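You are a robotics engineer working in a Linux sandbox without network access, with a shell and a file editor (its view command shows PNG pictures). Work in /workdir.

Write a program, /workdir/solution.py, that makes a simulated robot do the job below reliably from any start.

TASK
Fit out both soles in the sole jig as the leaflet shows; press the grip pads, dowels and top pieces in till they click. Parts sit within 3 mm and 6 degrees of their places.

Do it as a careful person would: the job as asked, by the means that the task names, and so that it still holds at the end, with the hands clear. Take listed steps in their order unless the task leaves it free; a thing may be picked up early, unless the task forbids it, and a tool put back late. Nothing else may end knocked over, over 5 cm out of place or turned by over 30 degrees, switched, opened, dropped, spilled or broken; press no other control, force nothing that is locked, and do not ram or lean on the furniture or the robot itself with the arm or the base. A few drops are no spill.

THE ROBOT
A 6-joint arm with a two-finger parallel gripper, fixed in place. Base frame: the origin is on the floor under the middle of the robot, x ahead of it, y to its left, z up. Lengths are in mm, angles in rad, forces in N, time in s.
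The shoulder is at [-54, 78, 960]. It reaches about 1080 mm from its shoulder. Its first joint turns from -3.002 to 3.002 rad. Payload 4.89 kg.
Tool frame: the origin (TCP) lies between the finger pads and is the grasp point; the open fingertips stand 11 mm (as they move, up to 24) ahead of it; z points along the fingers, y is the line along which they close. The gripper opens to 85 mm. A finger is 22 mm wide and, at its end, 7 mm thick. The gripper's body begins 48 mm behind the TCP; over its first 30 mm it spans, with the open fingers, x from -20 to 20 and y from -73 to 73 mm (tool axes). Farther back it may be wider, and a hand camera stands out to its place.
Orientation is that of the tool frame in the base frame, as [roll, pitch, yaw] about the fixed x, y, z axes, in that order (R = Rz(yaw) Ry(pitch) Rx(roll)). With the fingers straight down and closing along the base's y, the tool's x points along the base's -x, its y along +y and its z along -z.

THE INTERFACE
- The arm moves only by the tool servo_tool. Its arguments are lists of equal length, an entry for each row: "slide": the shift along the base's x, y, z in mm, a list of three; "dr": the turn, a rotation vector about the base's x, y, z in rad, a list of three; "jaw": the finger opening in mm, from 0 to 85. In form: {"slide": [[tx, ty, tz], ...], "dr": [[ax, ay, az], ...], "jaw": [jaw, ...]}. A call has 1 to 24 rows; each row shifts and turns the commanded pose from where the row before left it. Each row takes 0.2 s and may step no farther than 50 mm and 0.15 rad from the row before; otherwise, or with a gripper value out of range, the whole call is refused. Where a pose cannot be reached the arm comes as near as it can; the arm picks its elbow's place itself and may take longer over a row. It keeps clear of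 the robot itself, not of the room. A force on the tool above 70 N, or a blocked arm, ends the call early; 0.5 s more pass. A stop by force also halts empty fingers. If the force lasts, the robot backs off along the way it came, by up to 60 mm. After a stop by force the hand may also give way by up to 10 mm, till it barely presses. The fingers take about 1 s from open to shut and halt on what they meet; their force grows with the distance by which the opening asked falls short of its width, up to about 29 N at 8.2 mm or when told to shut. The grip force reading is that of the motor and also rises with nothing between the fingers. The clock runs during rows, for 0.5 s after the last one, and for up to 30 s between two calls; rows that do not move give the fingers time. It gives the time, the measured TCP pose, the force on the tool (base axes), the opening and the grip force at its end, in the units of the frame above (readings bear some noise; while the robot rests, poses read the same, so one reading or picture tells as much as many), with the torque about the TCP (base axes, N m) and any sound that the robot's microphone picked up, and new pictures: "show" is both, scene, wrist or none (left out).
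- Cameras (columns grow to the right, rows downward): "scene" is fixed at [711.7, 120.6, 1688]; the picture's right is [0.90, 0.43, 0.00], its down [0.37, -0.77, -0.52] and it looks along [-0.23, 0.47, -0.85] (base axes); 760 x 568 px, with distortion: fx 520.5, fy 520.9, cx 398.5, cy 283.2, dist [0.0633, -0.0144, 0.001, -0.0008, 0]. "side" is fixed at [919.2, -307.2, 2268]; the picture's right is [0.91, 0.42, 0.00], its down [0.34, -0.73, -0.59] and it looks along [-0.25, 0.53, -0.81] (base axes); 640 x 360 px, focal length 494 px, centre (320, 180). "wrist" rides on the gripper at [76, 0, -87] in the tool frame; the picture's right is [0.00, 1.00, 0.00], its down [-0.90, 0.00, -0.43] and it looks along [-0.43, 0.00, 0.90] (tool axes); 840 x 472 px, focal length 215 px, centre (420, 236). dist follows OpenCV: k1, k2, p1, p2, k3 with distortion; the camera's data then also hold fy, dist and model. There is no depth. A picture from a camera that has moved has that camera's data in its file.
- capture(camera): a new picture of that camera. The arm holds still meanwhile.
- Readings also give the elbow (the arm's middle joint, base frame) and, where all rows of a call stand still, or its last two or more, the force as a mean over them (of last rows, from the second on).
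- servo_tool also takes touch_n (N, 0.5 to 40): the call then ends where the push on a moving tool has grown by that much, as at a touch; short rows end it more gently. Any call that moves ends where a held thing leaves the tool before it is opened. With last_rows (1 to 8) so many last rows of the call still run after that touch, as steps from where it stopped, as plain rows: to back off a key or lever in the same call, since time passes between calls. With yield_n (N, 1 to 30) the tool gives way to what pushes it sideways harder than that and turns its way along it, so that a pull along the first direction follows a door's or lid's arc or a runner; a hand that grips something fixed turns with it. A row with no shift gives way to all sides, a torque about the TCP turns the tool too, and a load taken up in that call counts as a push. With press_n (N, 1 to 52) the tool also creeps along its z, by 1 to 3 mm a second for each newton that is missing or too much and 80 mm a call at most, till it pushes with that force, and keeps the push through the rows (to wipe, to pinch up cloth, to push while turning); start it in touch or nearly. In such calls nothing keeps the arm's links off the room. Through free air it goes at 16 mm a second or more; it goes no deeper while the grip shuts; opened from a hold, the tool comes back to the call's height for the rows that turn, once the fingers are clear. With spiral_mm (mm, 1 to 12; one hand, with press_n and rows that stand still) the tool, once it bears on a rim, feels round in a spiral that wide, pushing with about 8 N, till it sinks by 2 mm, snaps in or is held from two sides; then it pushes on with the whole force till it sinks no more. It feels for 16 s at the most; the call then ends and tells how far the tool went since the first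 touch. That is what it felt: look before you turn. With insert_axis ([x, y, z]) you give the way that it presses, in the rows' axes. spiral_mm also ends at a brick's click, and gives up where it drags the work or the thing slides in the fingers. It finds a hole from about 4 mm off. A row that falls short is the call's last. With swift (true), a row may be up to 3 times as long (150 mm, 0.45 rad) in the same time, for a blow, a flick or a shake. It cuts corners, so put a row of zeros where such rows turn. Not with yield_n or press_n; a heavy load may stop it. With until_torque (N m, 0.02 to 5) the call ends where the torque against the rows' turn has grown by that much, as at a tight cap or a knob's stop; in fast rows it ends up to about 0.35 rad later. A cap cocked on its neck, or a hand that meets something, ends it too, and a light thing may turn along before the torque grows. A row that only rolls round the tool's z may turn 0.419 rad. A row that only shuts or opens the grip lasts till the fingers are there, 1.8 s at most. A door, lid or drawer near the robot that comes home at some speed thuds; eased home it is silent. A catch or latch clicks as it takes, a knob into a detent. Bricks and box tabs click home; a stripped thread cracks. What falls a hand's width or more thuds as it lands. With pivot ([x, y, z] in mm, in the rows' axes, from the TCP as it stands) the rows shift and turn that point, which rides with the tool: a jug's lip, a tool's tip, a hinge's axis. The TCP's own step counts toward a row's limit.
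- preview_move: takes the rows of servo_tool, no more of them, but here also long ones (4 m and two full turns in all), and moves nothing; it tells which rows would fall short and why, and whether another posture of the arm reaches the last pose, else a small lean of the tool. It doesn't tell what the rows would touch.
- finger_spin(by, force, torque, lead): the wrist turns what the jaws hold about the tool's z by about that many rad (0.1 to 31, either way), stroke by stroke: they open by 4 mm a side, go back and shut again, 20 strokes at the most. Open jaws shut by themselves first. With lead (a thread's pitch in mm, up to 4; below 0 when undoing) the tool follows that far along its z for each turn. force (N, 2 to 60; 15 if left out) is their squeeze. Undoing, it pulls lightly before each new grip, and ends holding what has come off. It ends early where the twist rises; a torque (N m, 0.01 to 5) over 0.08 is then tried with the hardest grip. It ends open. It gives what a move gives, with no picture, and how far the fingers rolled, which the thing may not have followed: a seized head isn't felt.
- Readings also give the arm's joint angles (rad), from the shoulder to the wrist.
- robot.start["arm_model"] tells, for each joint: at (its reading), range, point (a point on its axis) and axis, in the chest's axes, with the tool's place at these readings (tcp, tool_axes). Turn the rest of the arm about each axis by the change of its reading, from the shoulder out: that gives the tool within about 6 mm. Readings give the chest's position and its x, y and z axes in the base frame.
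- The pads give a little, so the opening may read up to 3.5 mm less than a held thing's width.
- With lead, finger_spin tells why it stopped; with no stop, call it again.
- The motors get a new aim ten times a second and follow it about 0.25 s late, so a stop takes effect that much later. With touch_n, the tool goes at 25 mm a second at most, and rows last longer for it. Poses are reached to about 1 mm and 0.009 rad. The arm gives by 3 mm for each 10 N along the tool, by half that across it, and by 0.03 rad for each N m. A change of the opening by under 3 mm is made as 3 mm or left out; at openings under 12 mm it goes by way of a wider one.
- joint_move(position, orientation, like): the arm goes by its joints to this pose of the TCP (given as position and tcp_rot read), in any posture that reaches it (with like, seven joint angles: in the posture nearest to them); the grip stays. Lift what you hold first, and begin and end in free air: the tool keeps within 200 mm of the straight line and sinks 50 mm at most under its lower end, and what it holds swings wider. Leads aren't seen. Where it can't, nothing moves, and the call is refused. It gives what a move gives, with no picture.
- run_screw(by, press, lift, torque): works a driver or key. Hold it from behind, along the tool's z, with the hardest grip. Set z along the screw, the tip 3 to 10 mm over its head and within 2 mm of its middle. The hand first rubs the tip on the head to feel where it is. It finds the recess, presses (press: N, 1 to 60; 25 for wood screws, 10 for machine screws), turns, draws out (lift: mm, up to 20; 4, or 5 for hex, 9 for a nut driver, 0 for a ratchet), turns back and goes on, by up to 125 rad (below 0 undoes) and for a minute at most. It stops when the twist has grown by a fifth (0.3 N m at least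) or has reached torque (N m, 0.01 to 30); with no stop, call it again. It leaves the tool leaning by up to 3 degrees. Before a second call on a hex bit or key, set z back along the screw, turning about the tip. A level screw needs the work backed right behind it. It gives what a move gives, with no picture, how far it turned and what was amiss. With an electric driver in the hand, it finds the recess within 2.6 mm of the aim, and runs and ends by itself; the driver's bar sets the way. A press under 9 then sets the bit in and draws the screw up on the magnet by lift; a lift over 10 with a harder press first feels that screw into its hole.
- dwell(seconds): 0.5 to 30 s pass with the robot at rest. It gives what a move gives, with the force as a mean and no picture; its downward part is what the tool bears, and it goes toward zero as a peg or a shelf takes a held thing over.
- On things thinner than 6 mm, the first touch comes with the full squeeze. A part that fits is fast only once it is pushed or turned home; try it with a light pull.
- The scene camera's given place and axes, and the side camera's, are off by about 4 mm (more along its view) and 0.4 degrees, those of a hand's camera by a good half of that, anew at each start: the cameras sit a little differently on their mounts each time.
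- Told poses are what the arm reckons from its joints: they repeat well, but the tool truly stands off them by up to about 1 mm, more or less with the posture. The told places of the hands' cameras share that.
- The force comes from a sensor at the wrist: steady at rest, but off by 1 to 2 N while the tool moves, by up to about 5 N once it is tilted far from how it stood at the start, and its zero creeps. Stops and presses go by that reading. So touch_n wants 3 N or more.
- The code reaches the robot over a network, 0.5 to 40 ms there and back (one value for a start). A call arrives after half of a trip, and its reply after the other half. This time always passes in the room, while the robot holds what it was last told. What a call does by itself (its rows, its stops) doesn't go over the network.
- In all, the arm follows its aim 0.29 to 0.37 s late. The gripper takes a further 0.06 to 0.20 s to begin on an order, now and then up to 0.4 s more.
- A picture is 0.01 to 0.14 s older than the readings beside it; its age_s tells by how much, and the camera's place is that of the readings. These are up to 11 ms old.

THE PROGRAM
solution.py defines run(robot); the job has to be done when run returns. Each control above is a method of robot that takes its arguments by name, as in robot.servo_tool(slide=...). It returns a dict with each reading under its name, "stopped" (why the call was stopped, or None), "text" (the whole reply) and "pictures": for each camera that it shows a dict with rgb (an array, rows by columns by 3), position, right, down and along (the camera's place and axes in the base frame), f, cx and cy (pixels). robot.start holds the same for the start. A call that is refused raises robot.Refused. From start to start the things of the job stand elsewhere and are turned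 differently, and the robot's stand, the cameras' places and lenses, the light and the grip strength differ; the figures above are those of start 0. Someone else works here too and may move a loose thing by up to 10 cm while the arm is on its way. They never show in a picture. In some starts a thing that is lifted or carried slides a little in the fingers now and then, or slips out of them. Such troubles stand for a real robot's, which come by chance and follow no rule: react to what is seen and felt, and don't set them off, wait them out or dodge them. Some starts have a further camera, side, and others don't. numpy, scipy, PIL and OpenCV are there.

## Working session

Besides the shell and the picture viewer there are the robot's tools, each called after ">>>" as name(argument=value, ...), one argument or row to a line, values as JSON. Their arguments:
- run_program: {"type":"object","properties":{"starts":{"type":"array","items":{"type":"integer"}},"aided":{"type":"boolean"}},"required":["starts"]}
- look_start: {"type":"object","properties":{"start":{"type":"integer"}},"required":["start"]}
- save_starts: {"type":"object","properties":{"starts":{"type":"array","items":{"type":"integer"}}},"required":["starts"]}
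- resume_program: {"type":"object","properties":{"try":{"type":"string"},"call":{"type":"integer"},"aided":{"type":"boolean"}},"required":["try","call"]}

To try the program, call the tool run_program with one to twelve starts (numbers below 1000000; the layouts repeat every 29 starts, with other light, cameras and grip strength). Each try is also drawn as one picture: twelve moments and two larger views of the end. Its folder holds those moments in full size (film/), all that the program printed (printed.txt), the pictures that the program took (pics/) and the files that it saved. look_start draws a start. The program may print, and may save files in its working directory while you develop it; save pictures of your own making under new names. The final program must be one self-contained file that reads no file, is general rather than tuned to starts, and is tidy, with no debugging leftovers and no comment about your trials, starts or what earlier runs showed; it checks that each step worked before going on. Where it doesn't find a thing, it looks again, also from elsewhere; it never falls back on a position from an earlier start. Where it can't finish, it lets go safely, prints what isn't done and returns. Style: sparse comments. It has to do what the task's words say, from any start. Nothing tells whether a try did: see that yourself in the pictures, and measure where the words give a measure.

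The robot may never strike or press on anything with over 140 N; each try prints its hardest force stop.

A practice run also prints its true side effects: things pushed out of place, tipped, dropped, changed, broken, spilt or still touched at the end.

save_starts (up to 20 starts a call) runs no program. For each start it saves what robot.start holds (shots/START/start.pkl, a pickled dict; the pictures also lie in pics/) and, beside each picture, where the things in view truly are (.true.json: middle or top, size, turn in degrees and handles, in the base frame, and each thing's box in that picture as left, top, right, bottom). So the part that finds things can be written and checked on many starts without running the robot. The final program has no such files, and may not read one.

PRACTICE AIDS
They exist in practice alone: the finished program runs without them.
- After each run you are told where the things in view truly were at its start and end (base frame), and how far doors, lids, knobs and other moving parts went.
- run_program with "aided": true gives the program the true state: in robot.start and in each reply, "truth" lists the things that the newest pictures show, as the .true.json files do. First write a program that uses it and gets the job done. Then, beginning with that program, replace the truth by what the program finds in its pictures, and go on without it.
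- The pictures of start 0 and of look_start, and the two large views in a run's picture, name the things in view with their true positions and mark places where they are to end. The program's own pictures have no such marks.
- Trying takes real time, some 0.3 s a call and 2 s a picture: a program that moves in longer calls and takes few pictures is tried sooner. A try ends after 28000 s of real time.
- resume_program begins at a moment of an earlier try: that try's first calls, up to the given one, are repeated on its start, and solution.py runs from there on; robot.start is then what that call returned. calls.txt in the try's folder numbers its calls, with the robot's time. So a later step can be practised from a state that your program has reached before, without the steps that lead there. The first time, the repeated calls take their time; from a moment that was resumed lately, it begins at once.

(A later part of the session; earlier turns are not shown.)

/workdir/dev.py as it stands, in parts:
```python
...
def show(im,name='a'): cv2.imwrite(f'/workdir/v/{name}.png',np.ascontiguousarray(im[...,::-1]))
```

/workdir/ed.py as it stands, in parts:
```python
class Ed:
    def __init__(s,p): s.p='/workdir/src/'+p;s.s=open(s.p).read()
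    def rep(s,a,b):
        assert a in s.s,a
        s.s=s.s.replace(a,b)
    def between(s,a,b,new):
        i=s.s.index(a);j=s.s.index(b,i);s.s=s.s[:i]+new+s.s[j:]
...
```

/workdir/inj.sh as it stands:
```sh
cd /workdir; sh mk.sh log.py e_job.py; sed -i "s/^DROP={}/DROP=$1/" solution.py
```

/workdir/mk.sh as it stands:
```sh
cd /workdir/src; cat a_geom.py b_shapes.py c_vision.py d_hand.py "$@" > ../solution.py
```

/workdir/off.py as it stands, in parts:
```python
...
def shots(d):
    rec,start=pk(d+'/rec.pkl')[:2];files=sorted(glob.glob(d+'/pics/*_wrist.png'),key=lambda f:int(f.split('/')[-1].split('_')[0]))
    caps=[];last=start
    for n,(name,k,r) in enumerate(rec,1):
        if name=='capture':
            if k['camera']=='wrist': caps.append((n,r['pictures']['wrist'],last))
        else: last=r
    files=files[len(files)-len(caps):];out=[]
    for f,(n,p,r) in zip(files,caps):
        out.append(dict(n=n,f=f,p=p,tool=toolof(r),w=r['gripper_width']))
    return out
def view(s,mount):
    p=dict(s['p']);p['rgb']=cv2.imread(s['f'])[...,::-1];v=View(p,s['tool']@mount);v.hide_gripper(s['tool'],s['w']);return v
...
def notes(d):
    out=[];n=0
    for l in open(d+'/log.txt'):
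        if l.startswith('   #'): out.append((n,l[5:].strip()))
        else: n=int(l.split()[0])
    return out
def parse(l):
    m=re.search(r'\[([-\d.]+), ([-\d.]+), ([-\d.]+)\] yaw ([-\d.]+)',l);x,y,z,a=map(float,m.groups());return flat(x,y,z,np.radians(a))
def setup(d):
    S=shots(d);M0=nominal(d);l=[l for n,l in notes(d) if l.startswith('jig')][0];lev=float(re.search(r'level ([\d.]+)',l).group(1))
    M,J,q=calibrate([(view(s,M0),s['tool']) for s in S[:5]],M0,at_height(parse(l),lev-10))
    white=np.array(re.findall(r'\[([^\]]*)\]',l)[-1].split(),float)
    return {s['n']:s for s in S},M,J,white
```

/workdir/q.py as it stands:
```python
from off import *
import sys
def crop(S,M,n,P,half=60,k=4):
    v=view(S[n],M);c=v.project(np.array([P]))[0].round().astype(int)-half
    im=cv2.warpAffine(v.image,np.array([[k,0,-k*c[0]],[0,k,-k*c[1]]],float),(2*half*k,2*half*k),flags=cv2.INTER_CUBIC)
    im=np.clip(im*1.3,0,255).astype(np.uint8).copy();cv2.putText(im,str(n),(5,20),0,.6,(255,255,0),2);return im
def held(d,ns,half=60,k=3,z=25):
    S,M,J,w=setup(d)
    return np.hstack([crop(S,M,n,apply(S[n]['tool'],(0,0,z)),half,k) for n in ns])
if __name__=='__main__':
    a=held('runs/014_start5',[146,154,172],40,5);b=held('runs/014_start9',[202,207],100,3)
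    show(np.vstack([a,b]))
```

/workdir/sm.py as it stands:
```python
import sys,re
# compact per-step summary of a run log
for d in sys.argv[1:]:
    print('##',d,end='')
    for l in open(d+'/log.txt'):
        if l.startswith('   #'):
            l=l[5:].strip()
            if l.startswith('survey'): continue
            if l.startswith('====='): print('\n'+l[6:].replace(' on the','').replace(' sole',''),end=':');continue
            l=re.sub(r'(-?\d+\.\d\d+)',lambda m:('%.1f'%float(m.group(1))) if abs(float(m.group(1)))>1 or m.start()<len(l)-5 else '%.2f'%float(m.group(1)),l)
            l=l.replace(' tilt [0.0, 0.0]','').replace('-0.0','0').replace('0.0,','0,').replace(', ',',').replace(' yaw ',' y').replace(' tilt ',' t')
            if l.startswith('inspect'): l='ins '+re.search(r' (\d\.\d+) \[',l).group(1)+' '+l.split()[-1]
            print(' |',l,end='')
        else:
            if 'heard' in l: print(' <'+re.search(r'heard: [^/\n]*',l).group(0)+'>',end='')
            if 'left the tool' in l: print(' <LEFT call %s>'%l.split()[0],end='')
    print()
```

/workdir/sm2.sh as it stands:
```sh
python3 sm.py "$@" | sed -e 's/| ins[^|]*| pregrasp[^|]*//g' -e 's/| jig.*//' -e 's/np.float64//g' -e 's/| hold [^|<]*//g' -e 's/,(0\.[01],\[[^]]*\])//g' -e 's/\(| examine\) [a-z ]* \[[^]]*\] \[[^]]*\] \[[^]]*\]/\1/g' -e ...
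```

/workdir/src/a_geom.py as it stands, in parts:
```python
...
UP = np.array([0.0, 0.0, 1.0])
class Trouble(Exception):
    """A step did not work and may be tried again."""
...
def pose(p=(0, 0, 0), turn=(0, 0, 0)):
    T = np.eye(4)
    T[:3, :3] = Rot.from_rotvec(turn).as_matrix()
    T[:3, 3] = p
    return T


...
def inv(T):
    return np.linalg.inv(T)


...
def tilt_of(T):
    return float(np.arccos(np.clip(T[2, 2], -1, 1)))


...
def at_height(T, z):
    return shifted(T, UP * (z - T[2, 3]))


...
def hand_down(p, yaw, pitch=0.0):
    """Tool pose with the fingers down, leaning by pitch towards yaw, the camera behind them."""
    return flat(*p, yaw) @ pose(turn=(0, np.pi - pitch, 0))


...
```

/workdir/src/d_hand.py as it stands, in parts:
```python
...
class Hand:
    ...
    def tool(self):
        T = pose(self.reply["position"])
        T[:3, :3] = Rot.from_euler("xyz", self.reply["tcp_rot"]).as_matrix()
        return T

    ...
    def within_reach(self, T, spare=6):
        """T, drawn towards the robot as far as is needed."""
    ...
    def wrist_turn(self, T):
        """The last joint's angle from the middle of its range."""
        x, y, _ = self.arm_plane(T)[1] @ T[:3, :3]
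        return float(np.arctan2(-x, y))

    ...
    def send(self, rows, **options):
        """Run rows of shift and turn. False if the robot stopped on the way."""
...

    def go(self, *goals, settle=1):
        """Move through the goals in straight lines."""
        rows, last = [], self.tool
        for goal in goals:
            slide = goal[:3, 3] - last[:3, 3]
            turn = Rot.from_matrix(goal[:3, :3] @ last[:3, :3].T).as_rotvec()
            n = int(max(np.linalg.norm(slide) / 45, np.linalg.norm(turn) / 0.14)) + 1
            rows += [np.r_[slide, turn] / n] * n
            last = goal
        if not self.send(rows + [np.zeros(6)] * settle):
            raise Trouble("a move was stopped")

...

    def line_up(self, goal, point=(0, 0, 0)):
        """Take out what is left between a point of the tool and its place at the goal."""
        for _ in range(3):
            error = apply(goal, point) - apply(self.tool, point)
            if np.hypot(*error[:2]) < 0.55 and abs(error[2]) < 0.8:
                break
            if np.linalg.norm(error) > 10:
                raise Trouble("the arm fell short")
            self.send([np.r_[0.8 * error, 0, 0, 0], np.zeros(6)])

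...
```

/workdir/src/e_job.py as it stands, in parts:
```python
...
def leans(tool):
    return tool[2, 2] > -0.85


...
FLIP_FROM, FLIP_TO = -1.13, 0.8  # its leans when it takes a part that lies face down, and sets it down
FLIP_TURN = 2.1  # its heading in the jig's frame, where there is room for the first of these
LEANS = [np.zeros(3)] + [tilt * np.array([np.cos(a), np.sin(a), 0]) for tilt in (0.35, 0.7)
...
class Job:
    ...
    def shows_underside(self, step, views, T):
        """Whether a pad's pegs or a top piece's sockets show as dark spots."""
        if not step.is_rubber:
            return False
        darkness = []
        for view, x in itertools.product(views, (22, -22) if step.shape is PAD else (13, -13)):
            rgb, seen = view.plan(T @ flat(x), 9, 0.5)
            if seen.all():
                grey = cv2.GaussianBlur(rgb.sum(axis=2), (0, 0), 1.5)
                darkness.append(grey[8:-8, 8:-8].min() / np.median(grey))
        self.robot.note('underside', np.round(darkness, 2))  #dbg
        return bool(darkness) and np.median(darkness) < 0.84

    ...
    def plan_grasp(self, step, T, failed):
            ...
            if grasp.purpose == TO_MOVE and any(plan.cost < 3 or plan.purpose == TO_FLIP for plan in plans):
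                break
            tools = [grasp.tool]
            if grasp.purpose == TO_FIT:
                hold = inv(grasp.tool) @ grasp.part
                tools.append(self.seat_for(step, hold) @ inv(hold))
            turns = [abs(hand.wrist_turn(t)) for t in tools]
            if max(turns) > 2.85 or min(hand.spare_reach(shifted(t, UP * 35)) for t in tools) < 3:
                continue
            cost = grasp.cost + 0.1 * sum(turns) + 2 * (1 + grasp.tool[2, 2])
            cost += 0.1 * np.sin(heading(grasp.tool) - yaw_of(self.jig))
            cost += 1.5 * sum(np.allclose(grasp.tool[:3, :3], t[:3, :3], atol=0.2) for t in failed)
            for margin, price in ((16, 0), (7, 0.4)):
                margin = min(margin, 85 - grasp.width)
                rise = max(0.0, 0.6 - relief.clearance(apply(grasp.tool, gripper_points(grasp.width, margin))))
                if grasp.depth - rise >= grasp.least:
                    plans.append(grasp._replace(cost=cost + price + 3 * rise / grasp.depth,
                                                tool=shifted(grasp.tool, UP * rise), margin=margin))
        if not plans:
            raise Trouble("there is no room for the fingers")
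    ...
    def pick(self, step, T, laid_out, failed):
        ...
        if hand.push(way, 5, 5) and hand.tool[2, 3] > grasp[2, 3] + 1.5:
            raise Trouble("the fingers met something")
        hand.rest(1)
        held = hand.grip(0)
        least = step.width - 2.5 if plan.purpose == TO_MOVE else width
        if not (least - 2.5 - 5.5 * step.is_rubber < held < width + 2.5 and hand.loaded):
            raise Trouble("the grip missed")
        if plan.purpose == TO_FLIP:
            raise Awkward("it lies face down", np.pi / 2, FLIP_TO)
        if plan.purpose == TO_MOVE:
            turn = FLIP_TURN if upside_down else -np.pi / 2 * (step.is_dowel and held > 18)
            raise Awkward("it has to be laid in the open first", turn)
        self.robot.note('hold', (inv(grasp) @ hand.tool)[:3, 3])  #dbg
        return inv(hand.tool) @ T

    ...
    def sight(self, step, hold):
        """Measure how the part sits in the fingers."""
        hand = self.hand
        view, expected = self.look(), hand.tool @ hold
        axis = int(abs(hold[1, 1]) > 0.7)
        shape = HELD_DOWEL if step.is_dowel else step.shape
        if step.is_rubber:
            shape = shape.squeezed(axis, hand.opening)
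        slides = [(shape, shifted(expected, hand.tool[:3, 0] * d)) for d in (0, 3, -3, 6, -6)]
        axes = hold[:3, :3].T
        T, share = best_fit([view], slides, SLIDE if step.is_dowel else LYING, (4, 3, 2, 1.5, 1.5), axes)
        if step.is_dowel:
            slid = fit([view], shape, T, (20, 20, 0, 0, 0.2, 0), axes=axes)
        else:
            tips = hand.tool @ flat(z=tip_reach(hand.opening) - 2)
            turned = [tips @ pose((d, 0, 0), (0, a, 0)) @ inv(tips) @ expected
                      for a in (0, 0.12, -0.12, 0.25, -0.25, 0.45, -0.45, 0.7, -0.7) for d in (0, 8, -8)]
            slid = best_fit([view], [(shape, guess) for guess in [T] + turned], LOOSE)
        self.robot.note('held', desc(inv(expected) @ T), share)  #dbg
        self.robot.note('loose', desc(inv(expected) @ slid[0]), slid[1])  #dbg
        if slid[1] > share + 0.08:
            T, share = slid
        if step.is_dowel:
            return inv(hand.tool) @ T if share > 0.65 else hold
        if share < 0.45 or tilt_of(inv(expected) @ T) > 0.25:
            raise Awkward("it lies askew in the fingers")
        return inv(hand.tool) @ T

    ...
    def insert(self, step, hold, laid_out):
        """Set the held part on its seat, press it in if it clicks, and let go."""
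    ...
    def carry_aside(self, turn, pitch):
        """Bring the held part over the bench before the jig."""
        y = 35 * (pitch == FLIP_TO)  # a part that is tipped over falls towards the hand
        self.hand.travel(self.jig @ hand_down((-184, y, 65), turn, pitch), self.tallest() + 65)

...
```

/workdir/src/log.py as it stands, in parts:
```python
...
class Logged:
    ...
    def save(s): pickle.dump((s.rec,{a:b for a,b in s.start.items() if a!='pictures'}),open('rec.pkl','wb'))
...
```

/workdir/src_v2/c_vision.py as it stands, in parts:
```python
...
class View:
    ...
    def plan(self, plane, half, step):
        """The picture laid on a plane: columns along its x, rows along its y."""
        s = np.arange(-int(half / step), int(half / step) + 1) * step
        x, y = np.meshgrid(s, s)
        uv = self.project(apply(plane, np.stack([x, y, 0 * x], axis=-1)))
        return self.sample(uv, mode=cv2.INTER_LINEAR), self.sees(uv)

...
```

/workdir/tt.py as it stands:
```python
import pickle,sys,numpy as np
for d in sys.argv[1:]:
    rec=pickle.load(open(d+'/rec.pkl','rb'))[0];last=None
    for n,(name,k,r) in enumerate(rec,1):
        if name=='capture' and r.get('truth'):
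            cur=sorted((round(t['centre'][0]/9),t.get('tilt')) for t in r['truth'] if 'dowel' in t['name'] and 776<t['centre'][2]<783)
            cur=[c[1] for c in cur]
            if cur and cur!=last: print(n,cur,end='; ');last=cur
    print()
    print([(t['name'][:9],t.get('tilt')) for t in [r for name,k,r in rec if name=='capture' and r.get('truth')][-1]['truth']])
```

```bash
cd /workdir; cat > /tmp/p1.py <<'E'
import sys;sys.path.insert(0,'/workdir')
from ed import Ed
e=Ed('d_hand.py')
e.between('''    def go(self, *goals, settle=1):''','''    def line_up(''','''    def legs(self, goals):
        """Shift and turn from the tool to the first goal, and on from each goal to the next."""
        return np.array([np.r_[b[:3, 3] - a[:3, 3], Rot.from_matrix(b[:3, :3] @ a[:3, :3].T).as_rotvec()]
                         for a, b in zip([self.tool, *goals], goals)])

    def go(self, *goals, settle=1):
        """Move through the goals in straight lines."""
        rows = []
        for leg in self.legs(goals):
            n = int(max(np.linalg.norm(leg[:3]) / 45, np.linalg.norm(leg[3:]) / 0.14)) + 1
            rows += [leg / n] * n
        if not self.send(rows + [np.zeros(6)] * settle):
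            raise Trouble("a move was stopped")

    def route(self, goal, height):
        """Poses that lead to the goal by way of at least this height."""
        start = self.tool
        z = max(height, start[2, 3], goal[2, 3])
        way = [at_height(start, z), at_height(goal, z)]
        a, b = self.wrist_turn(start), self.wrist_turn(goal)
        if abs(a - b) > 2:  # keep the last joint off its stops
            middle = (way[0][:3, 3] + way[1][:3, 3]) / 2 + UP * 20
            way.insert(1, hand_down(middle, (a + b) / 2 - self.wrist_turn(hand_down(middle, 0))))
        way = [self.within_reach(T, 2) for T in way]
        if start[2, 3] > z - 2:
            way.pop(0)
        if goal[2, 3] > z - 2:
            way.pop()
        return way + [goal]

    def travel(self, goal, height, settle=2):
        self.go(*self.route(goal, height), settle=settle)

    def reaches(self, goal, height):
        legs = self.legs(self.route(goal, height))
        reply = self.robot.preview_move(slide=legs[:, :3].tolist(), dr=legs[:, 3:].tolist(), jaw=[85.0] * len(legs))
        return "fall short" not in reply["text"]

''')
e.save()
e=Ed('e_job.py')
e.rep('return tool[2, 2] > -0.85','return tool[2, 2] > -0.8')
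e.rep('FLIP_TURN = 2.1 ','FLIP_TURN = -2.1 ')
e.rep('''                continue
            cost = grasp.cost + 0.1''','''                continue
            if leans(grasp.tool) and not hand.reaches(grasp.tool, self.cruise):
                continue
            cost = grasp.cost + 0.1''')
e.rep('"it lies face down", np.pi / 2, FLIP_TO','"it lies face down", -np.pi / 2, FLIP_TO')
e.rep('y = 35 * (pitch == FLIP_TO)','y = -35 * (pitch == FLIP_TO)')
e.rep('''            turned = [tips @ pose((d, 0, 0), (0, a, 0)) @ inv(tips) @ expected
                      for a in (0, 0.12, -0.12, 0.25, -0.25, 0.45, -0.45, 0.7, -0.7) for d in (0, 8, -8)]''',
'''            turned = [tips @ pose((d, 0, 0), (0, swing / shape.radius, 0)) @ inv(tips) @ expected
                      for swing in sorted(range(-30, 31, 6), key=abs) for d in (0, 4, -4, 8, -8)]''')
e.rep('if share < 0.45 or tilt_of(inv(expected) @ T) > 0.25','if share < 0.62 or tilt_of(inv(expected) @ T) > 0.25')
e.save()
E
python3 /tmp/p1.py; cat ed.py; grep -n "def line_up" -B3 -A3 src/d_hand.py
python3 - <<'E'
s=open('/workdir/src/log.py').read()
s=s.replace("            else:\n                std=","            elif name=='preview_move': s.f.write(f\"{s.n} preview {o['text'][:150]}\\n\")\n            else:\n                std=")
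open('/workdir/src/log.py','w').write(s)
s=open('/workdir/off.py').read()
s=s.replace("        else: last=r\n","        elif name!='preview_move': last=r\n")
open('/workdir/off.py','w').write(s)
E
sh inj.sh "{'flip':['pad on the','dark lift on the left','pale lift on the right'],'stop':'tan'}"; python3 -c "import solution"
```

```text
class Ed:
    def __init__(s,p): s.p='/workdir/src/'+p;s.s=open(s.p).read()
    def rep(s,a,b):
        assert a in s.s,a
        s.s=s.s.replace(a,b)
    def between(s,a,b,new):
        i=s.s.index(a);j=s.s.index(b,i);s.s=s.s[:i]+new+s.s[j:]
    def save(s): open(s.p,'w').write(s.s)
124-        reply = self.robot.preview_move(slide=legs[:, :3].tolist(), dr=legs[:, 3:].tolist(), jaw=[85.0] * len(legs))
125-        return "fall short" not in reply["text"]
126-
127:    def line_up(self, goal, point=(0, 0, 0)):
128-        """Take out what is left between a point of the tool and its place at the goal."""
129-        for _ in range(3):
130-            error = apply(goal, point) - apply(self.tool, point)
```

>>> run_program(
  starts=[23,24],
  aided=true,
)

```text
start 23: the program ran to its end; ended at 629 s after 417 calls; force stops 0; side effects: none; picture: runs/028_start23/film.png
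truly, at the start (base frame, mm): left sole middle [198.0, 888.0, 767.0], turned 31.0 degrees; dark heel lift middle [617.0, 497.0, 763.0], turned 42.0 degrees; pale heel lift middle [494.0, 510.0, 763.0], turned 42.0 degrees; tan heel lift middle [677.0, 552.0, 763.0], turned 42.0 degrees; right sole middle [138.0, 989.0, 767.0], turned 31.0 degrees; dark heel lift middle [615.0, 620.0, 763.0], turned 42.0 degrees; pale heel lift middle [679.0, 429.0, 763.0], turned 42.0 degrees; tan heel lift middle [556.0, 442.0, 763.0], turned 42.0 degrees; heel dowel middle [712.0, 486.0, 763.0], turned -48.0 degrees; heel dowel middle [740.0, 512.0, 763.0], turned -48.0 degrees; rubber top piece middle [618.0, 374.0, 764.0], turned 42.0 degrees; grip pad middle [698.0, 654.0, 760.0], turned -48.0 degrees; heel dowel middle [738.0, 458.0, 763.0], turned -48.0 degrees; heel dowel middle [766.0, 483.0, 763.0], turned -48.0 degrees; rubber top piece middle [554.0, 565.0, 764.0], turned 42.0 degrees; grip pad middle [780.0, 565.0, 760.0], turned -48.0 degrees
truly, at the end (base frame, mm): left sole middle [396.0, 779.0, 767.0], turned 45.0 degrees; dark heel lift middle [333.0, 714.0, 775.0], turned 46.0 degrees; pale heel lift middle [425.0, 621.0, 781.0], turned 46.0 degrees; tan heel lift middle [677.0, 553.0, 763.0], turned 42.0 degrees; right sole middle [490.0, 686.0, 767.0], turned 45.0 degrees; dark heel lift middle [426.0, 622.0, 775.0], turned 46.0 degrees; pale heel lift middle [334.0, 714.0, 781.0], turned 46.0 degrees; tan heel lift middle [556.0, 442.0, 763.0], turned 42.0 degrees; heel dowel middle [324.0, 705.0, 779.0], turned -49.0 degrees; heel dowel middle [416.0, 613.0, 779.0], turned -49.0 degrees; rubber top piece middle [618.0, 374.0, 764.0], turned 42.0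 degrees; grip pad middle [529.0, 725.0, 772.0], turned -134.0 degrees; heel dowel middle [343.0, 724.0, 779.0], turned -48.0 degrees; heel dowel middle [434.0, 631.0, 779.0], turned -49.0 degrees; rubber top piece middle [555.0, 565.0, 764.0], turned 42.0 degrees; grip pad middle [435.0, 819.0, 772.0], turned -135.0 degrees
grip pad on the left sole: it has to be laid in the open first; trying again
grip pad on the left sole: it lies face down; trying again
grip pad on the left sole: a move was stopped; trying again
grip pad on the right sole: it has to be laid in the open first; trying again
grip pad on the right sole: it lies face down; trying again
grip pad on the right sole: it has to be laid in the open first; trying again
grip pad on the right sole: it lies face down; trying again
dark lift on the left sole: it lies face down; trying again
pale lift on the right sole: it lies face down; trying again
Stopped: practice ends here. Not done: tan lift on the left sole; tan lift on the right sole; top piece on the left sole; top piece on the right sole

start 24: the program ran to its end; ended at 722 s after 466 calls; force stops 0; side effects: none; picture: runs/028_start24/film.png
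truly, at the start (base frame, mm): left sole middle [220.0, 762.0, 767.0], turned 49.0 degrees; dark heel lift middle [606.0, 379.0, 763.0], turned 39.0 degrees; pale heel lift middle [484.0, 399.0, 763.0], turned 39.0 degrees; tan heel lift middle [669.0, 431.0, 763.0], turned 39.0 degrees; right sole middle [131.0, 840.0, 767.0], turned 49.0 degrees; dark heel lift middle [612.0, 503.0, 763.0], turned 39.0 degrees; pale heel lift middle [664.0, 308.0, 763.0], turned 39.0 degrees; tan heel lift middle [542.0, 328.0, 763.0], turned 39.0 degrees; heel dowel middle [701.0, 362.0, 763.0], turned -51.0 degrees; heel dowel middle [730.0, 386.0, 763.0], turned -51.0 degrees; rubber top piece middle [600.0, 256.0, 764.0], turned 39.0 degrees; grip pad middle [697.0, 531.0, 760.0], turned -51.0 degrees; heel dowel middle [724.0, 333.0, 763.0], turned -51.0 degrees; heel dowel middle [754.0, 357.0, 763.0], turned -51.0 degrees; rubber top piece middle [548.0, 451.0, 764.0], turned 39.0 degrees; grip pad middle [772.0, 437.0, 760.0], turned -51.0 degrees
truly, at the end (base frame, mm): left sole middle [396.0, 709.0, 767.0], turned 45.0 degrees; dark heel lift middle [426.0, 552.0, 775.0], turned 46.0 degrees; pale heel lift middle [333.0, 644.0, 781.0], turned 46.0 degrees; tan heel lift middle [669.0, 431.0, 763.0], turned 39.0 degrees; right sole middle [490.0, 615.0, 767.0], turned 45.0 degrees; dark heel lift middle [333.0, 643.0, 775.0], turned 45.0 degrees; pale heel lift middle [426.0, 551.0, 781.0], turned 45.0 degrees; tan heel lift middle [542.0, 328.0, 763.0], turned 39.0 degrees; heel dowel middle [342.0, 653.0, 779.0], turned -52.0 degrees; heel dowel middle [435.0, 561.0, 779.0], turned -51.0 degrees; rubber top piece middle [600.0, 256.0, 764.0], turned 39.0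 degrees; grip pad middle [435.0, 748.0, 772.0], turned -135.0 degrees; heel dowel middle [417.0, 542.0, 779.0], turned -55.0 degrees; heel dowel middle [324.0, 635.0, 779.0], turned -52.0 degrees; rubber top piece middle [548.0, 451.0, 764.0], turned 39.0 degrees; grip pad middle [529.0, 654.0, 772.0], turned -135.0 degrees
grip pad on the left sole: it has to be laid in the open first; trying again
grip pad on the left sole: it lies face down; trying again
grip pad on the left sole: it has to be laid in the open first; trying again
grip pad on the left sole: it lies face down; trying again
grip pad on the right sole: it has to be laid in the open first; trying again
grip pad on the right sole: it lies face down; trying again
grip pad on the right sole: the grip missed; trying again
grip pad on the right sole: it has to be laid in the open first; trying again
grip pad on the right sole: it lies face down; trying again
dark lift on the left sole: it lies face down; trying again
pale lift on the right sole: it lies face down; trying again
Stopped: practice ends here. Not done: tan lift on the left sole; tan lift on the right sole; top piece on the left sole; top piece on the right sole
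```

```bash
cd /workdir; sh sm2.sh runs/028_start23 runs/028_start24 | cut -c1-900; python3 tt.py runs/028_start23 runs/028_start24 2>&1 | tail -12
```

```text
## runs/028_start23 
left: | held [0.1,0,0] y0.1 0.99 | loose [0.1,0,0.2] y0.1 t[-0.1,0.1] 0.99 | err [-0.5,-0.3,11.1] | err [-0.5,0.1,-0.2] | check 0.9 [0,0.1,-0.2] y-0.1 0.98
right: | ins 0.6 0.95 | plan ((0.8),'[-39.5,0,6.7] y180 t[27.5,0]',53,16,'fit') | pregrasp [0.1,-0.1,0] y0 0.95 | held [2.4,-1.1,1.3] y-0.3 t[0,-0.2] 0.22 | loose [-0.5,-0.5,-3.3] y0 t[4,0] 0.93 | err [0,-0.5,11.4] | err [-0.7,-0.2,0.3] | check 0.8 [-0.1,-0.2,-0.2] y0.4 0.99
grip pad left: | ins 0.9 0.94 | plan ((3),'[0,0,7.2] y90',80,5,'move') | !! it has to be laid in the open first | check 0 [0,0,0] y0 0 | hunt [(0.8,[-185,-2])] | examine y14.4 t[-0.7,-2.2] 0.9 in jig [-183.5 -0.2 -10.4] TRUE [-183,0,-16] t0 | underside [0.9 1 1 1 1 0.97] | plan ((1.5),'[-11.5,0,13.7] y0 t[51.8,0]',50,16,'flip') | !! it lies face down <LEFT call 81> | check 0 [0,0,0] y0 0 | hunt [(0.8,[-160,35])] | examine y133.9 t[-9.9,-10.3] 1 in jig [-157.5 35.7 -10.1] TRUE [-156,36,-16] t15 | underside [1 0.9 0.9 1 1 0.96] | plan ((1.3),'[0,-0.5,17.2] y0',50,16,'fit') <LEFT call 105> | !! a move was stopped | check 0.9 [0.8,0.1,1.1] y-0.1 1 | underside [0.95] | check 0.9 [0.9,0.1,1] y-0.3 1 | underside [0.97] <heard: snap> | pressed -0.1
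grip pad right: | ins 0.9 0.96 | plan ((3),'[0,0,7.2] y90',80,5,'move') | !! it has to be laid in the open first | check 0 [0,0,0] y0 0 | hunt [(0.8,[-187,-2]),(0.2,[57,65])] | examine y19.4 t[-1.1,-0.4] 0.9 in jig [-185.1 -0.3 -10.2] TRUE [-185,0,-16] t0 | underside [1 1 1 0.9 1 0.96] | plan ((1.5),'[-11.5,0,13.7] y0 t[51.8,0]',50,16,'flip') | !! it lies face down | check 0 [0,0,0] y0 0 | hunt [(0.8,[-188,-28])] | examine y132.5 t[1.6,0.2] 1 in jig [-183.1 -25.4 -16.5] TRUE [-183,-25,-16] t180 | underside [0.8 0.8 0.8 0.9 0.6 0.68] | plan ((4),'[0,0,7.6] y-100',79,6,'move') | !! it has to be laid in the open first | check 0 [0,0,0] y0 0 | hunt [(0.8,[-189,1]),(0.2,[55,65])] | examine y25.3 t[0.5,-3] 1 in jig [-185.4 1 -16.6] TRUE [-186,2,-16] t180 | underside [0.8 0.7 0.9 0.9 0.6 0.62] | plan ((3),'[-11.5,0,13.7] y0 t[51.8,0]',50,16,'flip') | !! it lies face down | check 0 [0,0,0] y0 0 
dowel left: | held [0.3,0.3,0] y0 0.93 | loose [-0.1,0,0] y0 t[-1.3,0] 1 | err [-0.1,-0.6,9.7] | err [-0.3,-0.4,5.1] <heard: snap> | err [1.8,0.1,-2.3] | plugged 1.1 TRUE [-77,65,17] t2
dowel left: | held [0.4,0,0] y0 1 | loose [0,0.1,0] y0 t[-1.1,0] 1 | err [0.2,-0.2,9.7] | err [0.3,-0.5,5.5] <heard: snap> | err [1.8,-0.2,-3.1] | plugged 1.4 TRUE [-103,64,17] t2
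dowel right: | held [0.3,0,0] y0 1 | loose [-0.1,0,0] y0 t[-1.4,0] 1 | err [0.3,0.1,9.6] | err [0.2,0,5.6] <heard: snap> | err [1.4,0.2,-2.6] | plugged 1.2 TRUE [-78,-65,17] t2
dowel right: | held [0.3,-0.1,0] y0 1 | loose [-0.1,-0.2,0] y0 t[-1.2,0] 1 | err [0.4,0,9.7] | err [0.3,0.2,5.4] <heard: snap> | err [1.9,0.1,-3.4] | plugged 1.1 TRUE [-104,-66,17] t2
dark lift left: | ins 0.9 0.94 | plan ((1.9),'[0,-8.7,12.3] y90 t[0,51.8]',64,16,'flip') | !! it lies face down | check 0 [-0.2,0.1,-6.2] y0.2 0.64 | hunt [(0.7,[-189,-33])] | examine y49.8 t[0.3,-0.2] 0.9 in jig [-185.2 -34.3 -16.8] TRUE [-185,-34,-19] t180 | held [0.1,0.1,0] y-0.9 0.88 | loose [0,0.1,0] y-0.9 t[-0.7,0.2] 0.86 | err [0.2,0.3,24.2] | err [0.3,0.8,-0.9] | check 0.8 [-0.6,0.2,-0.5] y0.1 0.81
dark lift right: | held [0.3,0,0] y0.1 0.85 | loose [0.9,-0.1,-0.9] y0.2 t[-0.5,-0.1] 0.85 | err [0,0.1,25.4] | err [0.3,0.1,0.1] | check 0.8 [0.4,0.1,-0.2] y0.4 0.73
pale lift left: | held [0.3,0.1,0] y0.2 0.89 | loose [0,0.1,0.3] y0.2 t[-0.4,0] 0.94 | err [-0.1,-0.4,19] | err [-0.3,-0.3,0.1] | check 0.9 [-0.5,-0.6,0.2] y0.5 0.89
pale lift right: | ins 0.9 0.95 | plan ((1.9),'[0,-8.9,12.4] y90 t[0,51.8]',63,16,'flip') | !! it lies face down | check 0 [0.7,-0.1,-4.2] y0.2 0.81 | hunt [(0.8,[-190,-35])] | examine y49 t[-1.5,-0.6] 1 in jig [-185.4 -33.5 -16.5] TRUE [-186,-33,-19] t180 | held [0.4,1,0] y0.3 0.9 | loose [-0.2,1,1.1] y0.5 t[1.1,-0.7] 0.97 | err [-0.5,0.1,18.7] | err [-0.3,0.3,0.1] | check 0.9 [-0.5,0,0] y0.2 0.88
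tan lift left:
## runs/028_start24 
left: | held [-0.2,0.5,0] y-0.2 0.96 | loose [-0.2,0.5,0.3] y-0.2 t[-0.1,-0.1] 0.99 | err [-0.4,0.3,11.2] | err [-0.5,0.2,-0.2] | check 0.9 [0.7,0.8,-0.4] y0 0.99
right: | held [-0.6,-0.5,0] y0 0.99 | loose [-0.5,-0.4,0.2] y0 t[0.1,0.5] 1 | err [0.3,-0.2,11] | err [0.3,0.1,-0.3] | check 0.8 [0.6,-0.2,-0.1] y-0.2 0.98
grip pad left: | ins 0.9 1 | plan ((3),'[0,0,7.2] y90',80,5,'move') | !! it has to be laid in the open first | check 0 [0.5,-1.3,-1.5] y0.3 0.32 | hunt [(0.8,[-186,-2])] | examine y19.1 t[-0.8,0.7] 0.9 in jig [-184.9 -0.8 -9.6] TRUE [-185,-1,-17] t0 | underside [0.9 0.9 0.9 0.9 0.9 0.94] | plan ((1.5),'[-11.5,0,13.7] y0 t[51.8,0]',50,16,'flip') | !! it lies face down | check 0 [-0.6,-0.8,1.6] y3.5 0.27 | hunt [(0.8,[-190,-28])] | examine y137.8 t[-0.3,0.5] 1 in jig [-185.9 -24.8 -16.1] TRUE [-186,-25,-17] t180 | underside [0.6 0.8 0.7 0.8 0.5 0.51] | plan ((3.5),'[0,0,15.4] y0',50,7,'move') | !! it has to be laid in the open first | check 0 [0.7,0.1,1.9] y2.6 0.44 | hunt [(0.8,[-188,-1])] | examine y105.1 t[-2.2,-1.3] 1 in jig [-184.4 0.2 -16.4] TRUE [-184,0,-17] t180 | underside [0.7 0.7 0.7 0.8 0.5 0.56] | plan ((1.3),'[-11.5,0,13.7] y0 t[51.8,0]',50,16,'flip') | !! it lies face down |
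grip pad right: | ins 0.9 1 | plan ((3),'[0,0,7.2] y90',80,5,'move') | !! it has to be laid in the open first | check 0 [-0.1,0.6,-1.2] y2.1 0.35 | hunt [(0.8,[-186,-1]),(0.2,[56,64])] | examine y14.3 t[-0.9,0.1] 0.9 in jig [-184.6 0.5 -9.8] TRUE [-184,0,-17] t0 | underside [0.9 0.9 0.9 0.9 0.9 0.94] | plan ((1.5),'[-11.5,0,13.7] y0 t[51.8,0]',50,16,'flip') | !! it lies face down | check 0 [-0.6,0.2,-1.7] y0.7 0.28 | hunt [(0.8,[-190,-26])] | examine y134.2 t[0.3,-0.2] 1 in jig [-184.4 -24.5 -16] TRUE [-184,-24,-17] t180 | underside [0.6 0.8 0.7 0.8 0.4 0.57] | plan ((3.5),'[0,0,15.4] y0',50,7,'move') | !! the grip missed | check 0 [-0.7,-0.1,-4.7] y-0.2 0.39 | hunt [(0.8,[-195,-116])] | examine y131.7 t[-2.3,-0.5] 1 in jig [-190 -119.4 -16.3] TRUE [-189,-120,-17] t180 | underside [0.6 0.7 0.7 0.8 0.5 0.6 ] | plan ((3.3),'[0,0,15.4] y-180',50,16,'move') | !! it has to be laid in the open
dowel left: | held [0.1,0,0] y0 1 | loose [-0.1,0,0] y0 t[-0.5,0] 1 | err [0.3,0.1,10.1] | err [0.3,0.1,5.7] <heard: snap> | err [1.9,0,-1.7] | plugged 1.2 TRUE [-76,65,16] t3
dowel left: | held [0.2,-0.1,0] y0 1 | loose [0.2,-0.1,0] y0 t[-0.1,0] 1 | err [0.2,0.7,8.9] | err [-0.2,0.4,5.3] <heard: snap> | err [1.9,1,-2.5] | plugged 1.3 TRUE [-103,65,16] t3
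dowel right: | held [0,0.1,0] y0 1 | loose [0.1,0.1,0] y0 t[0.3,0] 1 | err [-0.2,0.1,9.7] | err [-0.5,0.1,5.6] <heard: snap> | err [1.5,0.2,-2.6] | plugged 1 TRUE [-76,-65,16] t3
dowel right: | held [-0.6,0.1,0] y0 1 | loose [-0.8,0,0] y0 t[-0.9,0] 1 | err [0.3,-0.3,9.6] | err [0.3,-0.3,6.7] <heard: snap> | err [2.2,0,-1.2] | plugged 1.1 TRUE [-103,-67,16] t3
dark lift left: | ins 0.8 0.97 | plan ((1.9),'[0,-8.7,12.3] y90 t[0,51.8]',64,16,'flip') | !! it lies face down | check 0 [0.1,-0.1,-6.3] y0.2 0.74 | hunt [(0.6,[-188,-36])] | examine y49.8 t[-0.5,0.3] 1 in jig [-186.6 -35. -16.6] TRUE [-186,-35,-20] t180 | held [0.1,1.1,0] y-0.1 0.93 | loose [-0.1,1,0.4] y0.1 t[0,-0.5] 0.92 | err [0,0.4,24.6] | err [0.4,0.4,-0.2] | check 0.8 [-0.6,-0.1,-0.4] y-0.1 0.89
dark lift right: | held [-0.3,-0.1,0] y-0.1 0.93 | loose [0,0,-0.4] y-0.3 t[-0.5,0.5] 0.94 | err [-0.1,0.5,25.5] | err [0.4,0.4,0.1] | check 0.8 [0.5,0.4,-0.2] y0.1 0.79
pale lift left: | held [0,0.1,0] y-0.5 0.92 | loose [-0.3,0.1,0.4] y-0.5 t[-0.1,0.1] 0.95 | err [-0.1,0.1,19.4] | err [-0.1,0.4,0] | check 0.9 [-0.2,0.2,-0.3] y0.8 0.93
pale lift right: | ins 0.9 1 | plan ((1.9),'[0,-8.9,12.4] y90 t[0,51.8]',63,16,'flip') | !! it lies face down | check 0 [0.5,0.2,-4.1] y0.2 0.84 | hunt [(0.8,[-190,-36])] | examine y49.4 t[-0.4,0.4] 1 in jig [-185.6 -34.5 -16.3] TRUE [-185,-34,-20] t180 | held [-0.1,1.3,0] y0.3 0.96 | loose [-0.3,1.3,0.2] y0.4 t[-0.3,-0.2] 0.97 | err [-0.5,-0.2,18.9] | err [0.4,-0.2,-0.1] | check 0.9 [0,-0.9,0] y0.1 0.9
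tan lift left:
243 [2]; 264 [2, 1]; 285 [2, 1, 2]; 307 [2, 1, 2, 2]; 343 [1, 1, 2, 2]; 416 [1, 1, 1, 1]; 
[('left sole', 0), ('dark heel', 180), ('pale heel', 180), ('tan heel ', 0), ('right sol', 0), ('dark heel', 0), ('pale heel', 0), ('tan heel ', 0), ('heel dowe', 1), ('heel dowe', 1), ('rubber to', 0), ('grip pad', 0), ('heel dowe', 1), ('heel dowe', 1), ('rubber to', 0), ('grip pad', 0)]
292 [3]; 315 [3, 3]; 335 [3, 3, 3]; 354 [3, 3, 3, 2]; 392 [1, 1, 3, 2]; 410 [1, 1, 2, 2]; 465 [1, 1, 1, 1]; 
[('left sole', 0), ('dark heel', 0), ('pale heel', 0), ('tan heel ', 0), ('right sol', 0), ('dark heel', 180), ('pale heel', 180), ('tan heel ', 0), ('heel dowe', 1), ('heel dowe', 1), ('rubber to', 0), ('grip pad', 0), ('heel dowe', 1), ('heel dowe', 1), ('rubber to', 0), ('grip pad', 0)]
```

View /workdir/runs/028_start23/film.png

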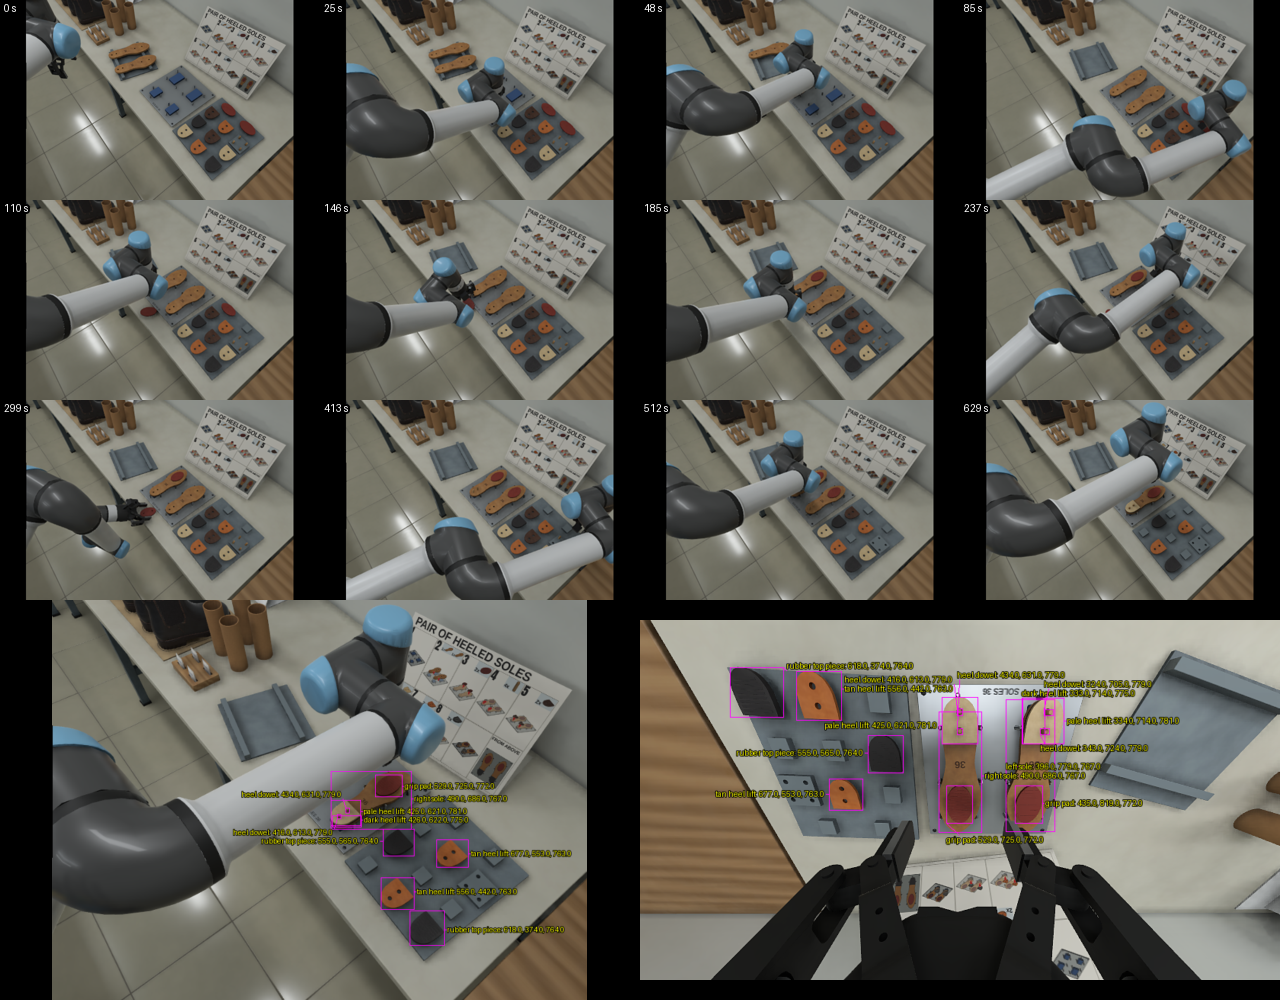

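```bash
cd /workdir; sh mk.sh log.py e_job.py; grep -n -E "examine|inspect|=====" runs/028_start24/log.txt | grep -E -A2 "lift" | cut -c1-170; cat > h4.py <<'E'
from q import *
d='runs/028_start24'
S,M,J,w=setup(d);N=notes(d);rows=[]
for n,l in N:
    if ('lift' in l) and l.startswith(('examine','inspect')):
        T=parse(l[l.index('] yaw')-26:]);v=view(S[n-(4 if 0 else 0)],M)
        if l.startswith('examine'):
            ks=[k for k in S if k<=n][-3:];v=view(S[ks[0]],M)
        rgb,_=v.plan(T,42,.25);im=np.clip(rgb*(2.2 if 'dark' in l else 1.2),0,255).astype(np.uint8).copy();cv2.putText(im,l[:18],(5,15),0,.5,(255,255,0),1);rows.append(im)
show(np.vstack([np.hstack(rows[:3]),np.hstack(rows[3:6])]))
E
python3 h4.py
```

```text
512:   # ===== dark lift on the left sole
515:   # inspect dark lift 0.84 [610.93, 502.5, 766.5] yaw 38.82 tilt [0.0, 0.0] 0.97
541:   # examine dark lift [0.74, 0.48, 0.83] [335.36 505.91 745.33] [335.78, 505.39, 745.92] yaw 49.82 tilt [-0.45, 0.35] 0.96 in jig [-186.61  -35.    -16.58] TRUE [-18
563:   # ===== dark lift on the right sole
566:   # inspect dark lift 0.8 [605.16, 379.3, 766.5] yaw 38.99 tilt [0.0, 0.0] 0.96
590:   # ===== pale lift on the left sole
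593:   # inspect pale lift 0.89 [483.53, 399.12, 766.5] yaw 39.00 tilt [0.0, 0.0] 1.0
615:   # ===== pale lift on the right sole
618:   # inspect pale lift 0.91 [662.92, 307.81, 766.5] yaw 39.00 tilt [0.0, 0.0] 1.0
643:   # examine pale lift [0.84, 0.8, 0.85] [336.96 507.16 745.43] [336.18, 506.44, 746.17] yaw 49.42 tilt [-0.41, 0.44] 1.0 in jig [-185.59  -34.55  -16.33] TRUE [-185.
667:   # ===== tan lift on the left sole
```

View /workdir/v/a.png

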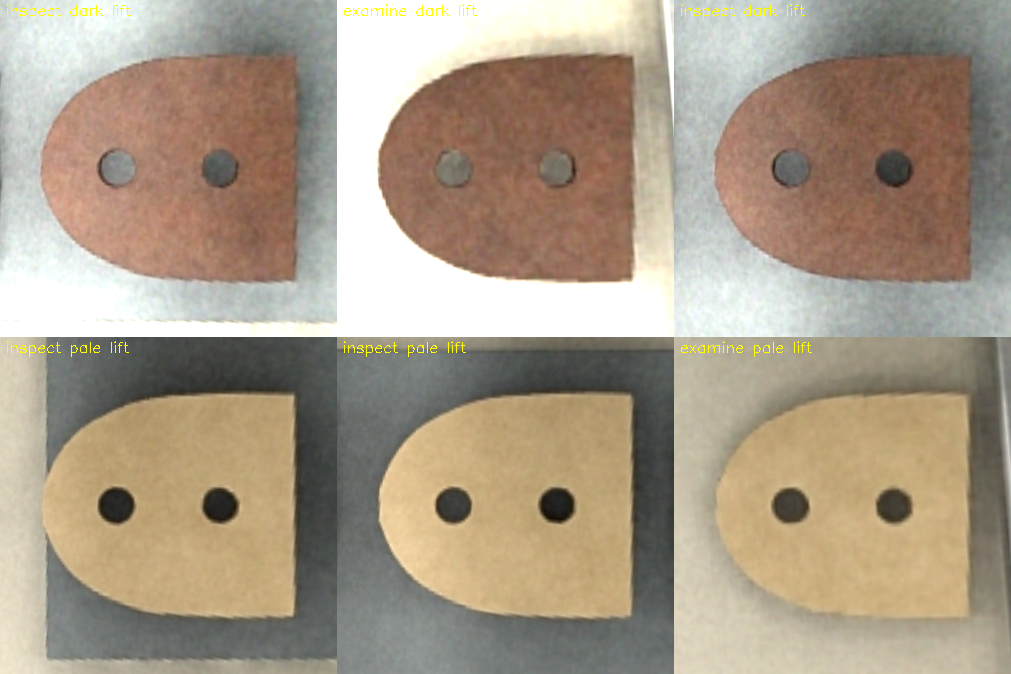

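```bash
cd /workdir; for d in runs/02[4-8]*; do grep -h -B1 "underside" $d/log.txt 2>/dev/null | grep -v "^--" | paste - - | sed -e 's/.*# \(check\|examine [a-z]*\).*\(tilt [0-9.]*\)\?\s*# underside/\1/' | tr '\n' ';'; echo; done; grep -n -B12 "a move was stopped" runs/028_start23/log.txt | cut -c1-330; grep -n -B12 "the grip missed" runs/028_start24/log.txt | cut -c1-260
```

```text
check [0.97 0.96];check [0.91 0.96];check [0.9  0.95];check [0.93 0.93];
examine grip [0.95 0.91 0.92 0.94 0.95 0.93];check [0.97 0.93];check [0.93 0.94];examine top [0.34 0.52 0.3  0.25 0.41 0.42];examine top [0.52 0.43 0.14 0.22 0.41 0.46];examine top [0.91 0.94 0.93 0.92 0.94 0.92];check [0.89 0.92];examine top [0.96 0.92 0.95 0.94 0.92 0.94];examine top [0.95 0.96 0.93 0.95 0.95 0.95];examine top [0.97 0.91 0.9  0.94 0.95 0.93];check [0.93 0.91];
examine grip [0.98 0.95 0.97 0.99 0.95 0.98];examine grip [0.94 0.94 0.98 0.97 0.96 0.97];examine grip [0.96 0.94 0.97 0.98 0.97 0.96];examine grip [0.96 0.94 0.97 0.97 0.96 0.97];examine grip [0.96 0.95 0.98 0.98 0.96 0.96];examine grip [0.96 0.94 0.97 0.98 0.96 0.94];examine grip [0.96 0.94 0.98 0.98 0.96 0.96];examine grip [0.96 0.95 0.98 0.96 0.96 0.97];examine grip [0.96 0.94 0.97 0.97 0.96 0.98];


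examine grip [0.95 0.98 0.96 0.97 0.96 0.97];examine grip [0.96 0.93 0.95 0.97 0.96 0.96];check [0.95];check [0.97];examine grip [0.96 0.96 0.96 0.95 0.98 0.96];examine grip [0.76 0.79 0.76 0.92 0.56 0.68];examine grip [0.77 0.7  0.87 0.86 0.61 0.62];examine grip [0.96 0.93 0.96 0.97 0.95 0.93];check [0.97 0.97];
examine grip [0.93 0.95 0.95 0.94 0.95 0.94];examine grip [0.59 0.81 0.71 0.77 0.46 0.51];examine grip [0.68 0.7  0.72 0.8  0.45 0.56];examine grip [0.91 0.92 0.94 0.94 0.93 0.95];check [0.93 0.95];examine grip [0.93 0.95 0.93 0.95 0.94 0.94];examine grip [0.58 0.79 0.68 0.81 0.41 0.57];examine grip [0.57 0.67 0.65 0.77 0.54 0.6 ];examine grip [0.57 0.73 0.71 0.79 0.51 0.66];examine grip [0.93 0.91 0.95 0.95 0.91 0.91];check [0.94 0.91];
140-96 preview every row is in reach
141-97 preview every row is in reach
142-98 preview every row is in reach
143-   # plan (np.float64(1.26), '[0.02, -0.45, 17.19] yaw -0.00 tilt [-0.0, -0.0]', 50, 16, 'fit')
144-99 t146.4 16r [-61.6, 5.7, -62.0] j66.0  -> [298.0, 638.4, 803.6] F[0.0, -0.7, 1.4] w66.0 g0.0 mean force: [0.26, -0.54, 0.98]
145-100 t147.4 2r [-0.0, -0.4, -0.3] j66.0  -> [298.0, 638.4, 803.8] F[0.1, -0.6, 1.4] w66.0 g0.0 
146-101 t148.4 2r [-0.0, -0.4, -0.4] j66.0  -> [298.1, 637.5, 802.8] F[0.1, -0.4, 1.6] w66.0 g0.0 
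147-102 t150.4 7r [6.4, 6.1, -33.7] j66.0 {'touch_n': 5} -> [304.3, 643.9, 769.3] F[0.5, -1.1, 1.0] w66.0 g0.0 
148-103 t151.2 1r [0.0, 0.0, 0.0] j66.0  -> [304.3, 643.9, 769.2] F[0.5, -1.0, 1.3] w66.0 g0.1 mean force: [0.31, -1.0, 1.23]
149-104 t153.2 2r [0.0, 0.0, 0.0] j0.0  -> [304.2, 643.8, 769.8] F[0.0, -1.3, 3.7] w46.0 g30.2 mean force: [0.19, -1.22, 2.73]
150-   # hold [ 0.01  0.   -0.77]
151-105 t156.7 17r [130.4, 175.5, 45.5] j0.0  -> [435.1, 819.1, 815.8] F[0.0, -0.3, 0.4] w28.0 g1.3 stopped in row 16: the held thing left the tool; the commanded pose is now the measured one
152:   # TROUBLE a move was stopped
273-193 capture {'camera': 'wrist'}
274-194 t320.9 5r [63.7, -63.6, 0.1] j85.0  -> [378.9, 499.2, 866.0] F[0.7, 0.2, -0.2] w85.2 g0.0 mean force: [0.81, -0.23, -0.16]
275-195 capture {'camera': 'wrist'}
276-   # examine grip pad [0.82, 0.72, 0.86] [328.83 514.81 746.47] [329.92, 514.39, 746.54] yaw 134.17 tilt [0.3, -0.23] 1.0 in jig [-184.39  -24.5   -15.97] TRUE [-184.0, -24.0, -17.0] tilt 180
277-   # underside [0.58 0.79 0.68 0.81 0.41 0.57]
278-196 preview every row is in reach
279-197 preview every row is in reach
280-   # plan (np.float64(3.47), '[0.0, -0.0, 15.43] yaw -0.00 tilt [-0.0, 0.0]', 50, 7, 'move')
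281-198 t326.2 16r [-48.9, 15.2, -61.0] j57.0  -> [329.9, 514.7, 804.6] F[0.3, 0.0, 0.2] w57.2 g0.1 mean force: [0.39, 0.24, -0.14]
282-199 t328.6 9r [-0.0, -0.0, -42.6] j57.0 {'touch_n': 5} -> [329.8, 514.2, 762.4] F[0.4, 0.3, 0.0] w57.2 g0.1 
283-200 t329.4 1r [0.0, 0.0, 0.0] j57.0  -> [329.9, 514.2, 762.6] F[0.5, 0.6, 0.1] w57.2 g0.0 mean force: [0.35, 0.26, -0.18]
284-201 t331.3 2r [0.0, 0.0, 0.0] j0.0  -> [329.9, 515.1, 763.6] F[-0.3, -0.5, 4.3] w0.0 g31.3 mean force: [-0.35, -0.45, 3.09]
285:   # TROUBLE the grip missed
```

```bash
cd /workdir; python3 - <<'E'
from ed import Ed
e=Ed('e_job.py')
e.rep("np.median(darkness) < 0.84","np.percentile(darkness, 25) < 0.8")
e.save()
E
sh inj.sh "{'sole':1,'pad':.8,'span':(0.1,1.1),'stop':'dowel'}"
```

```text
(no output)
```

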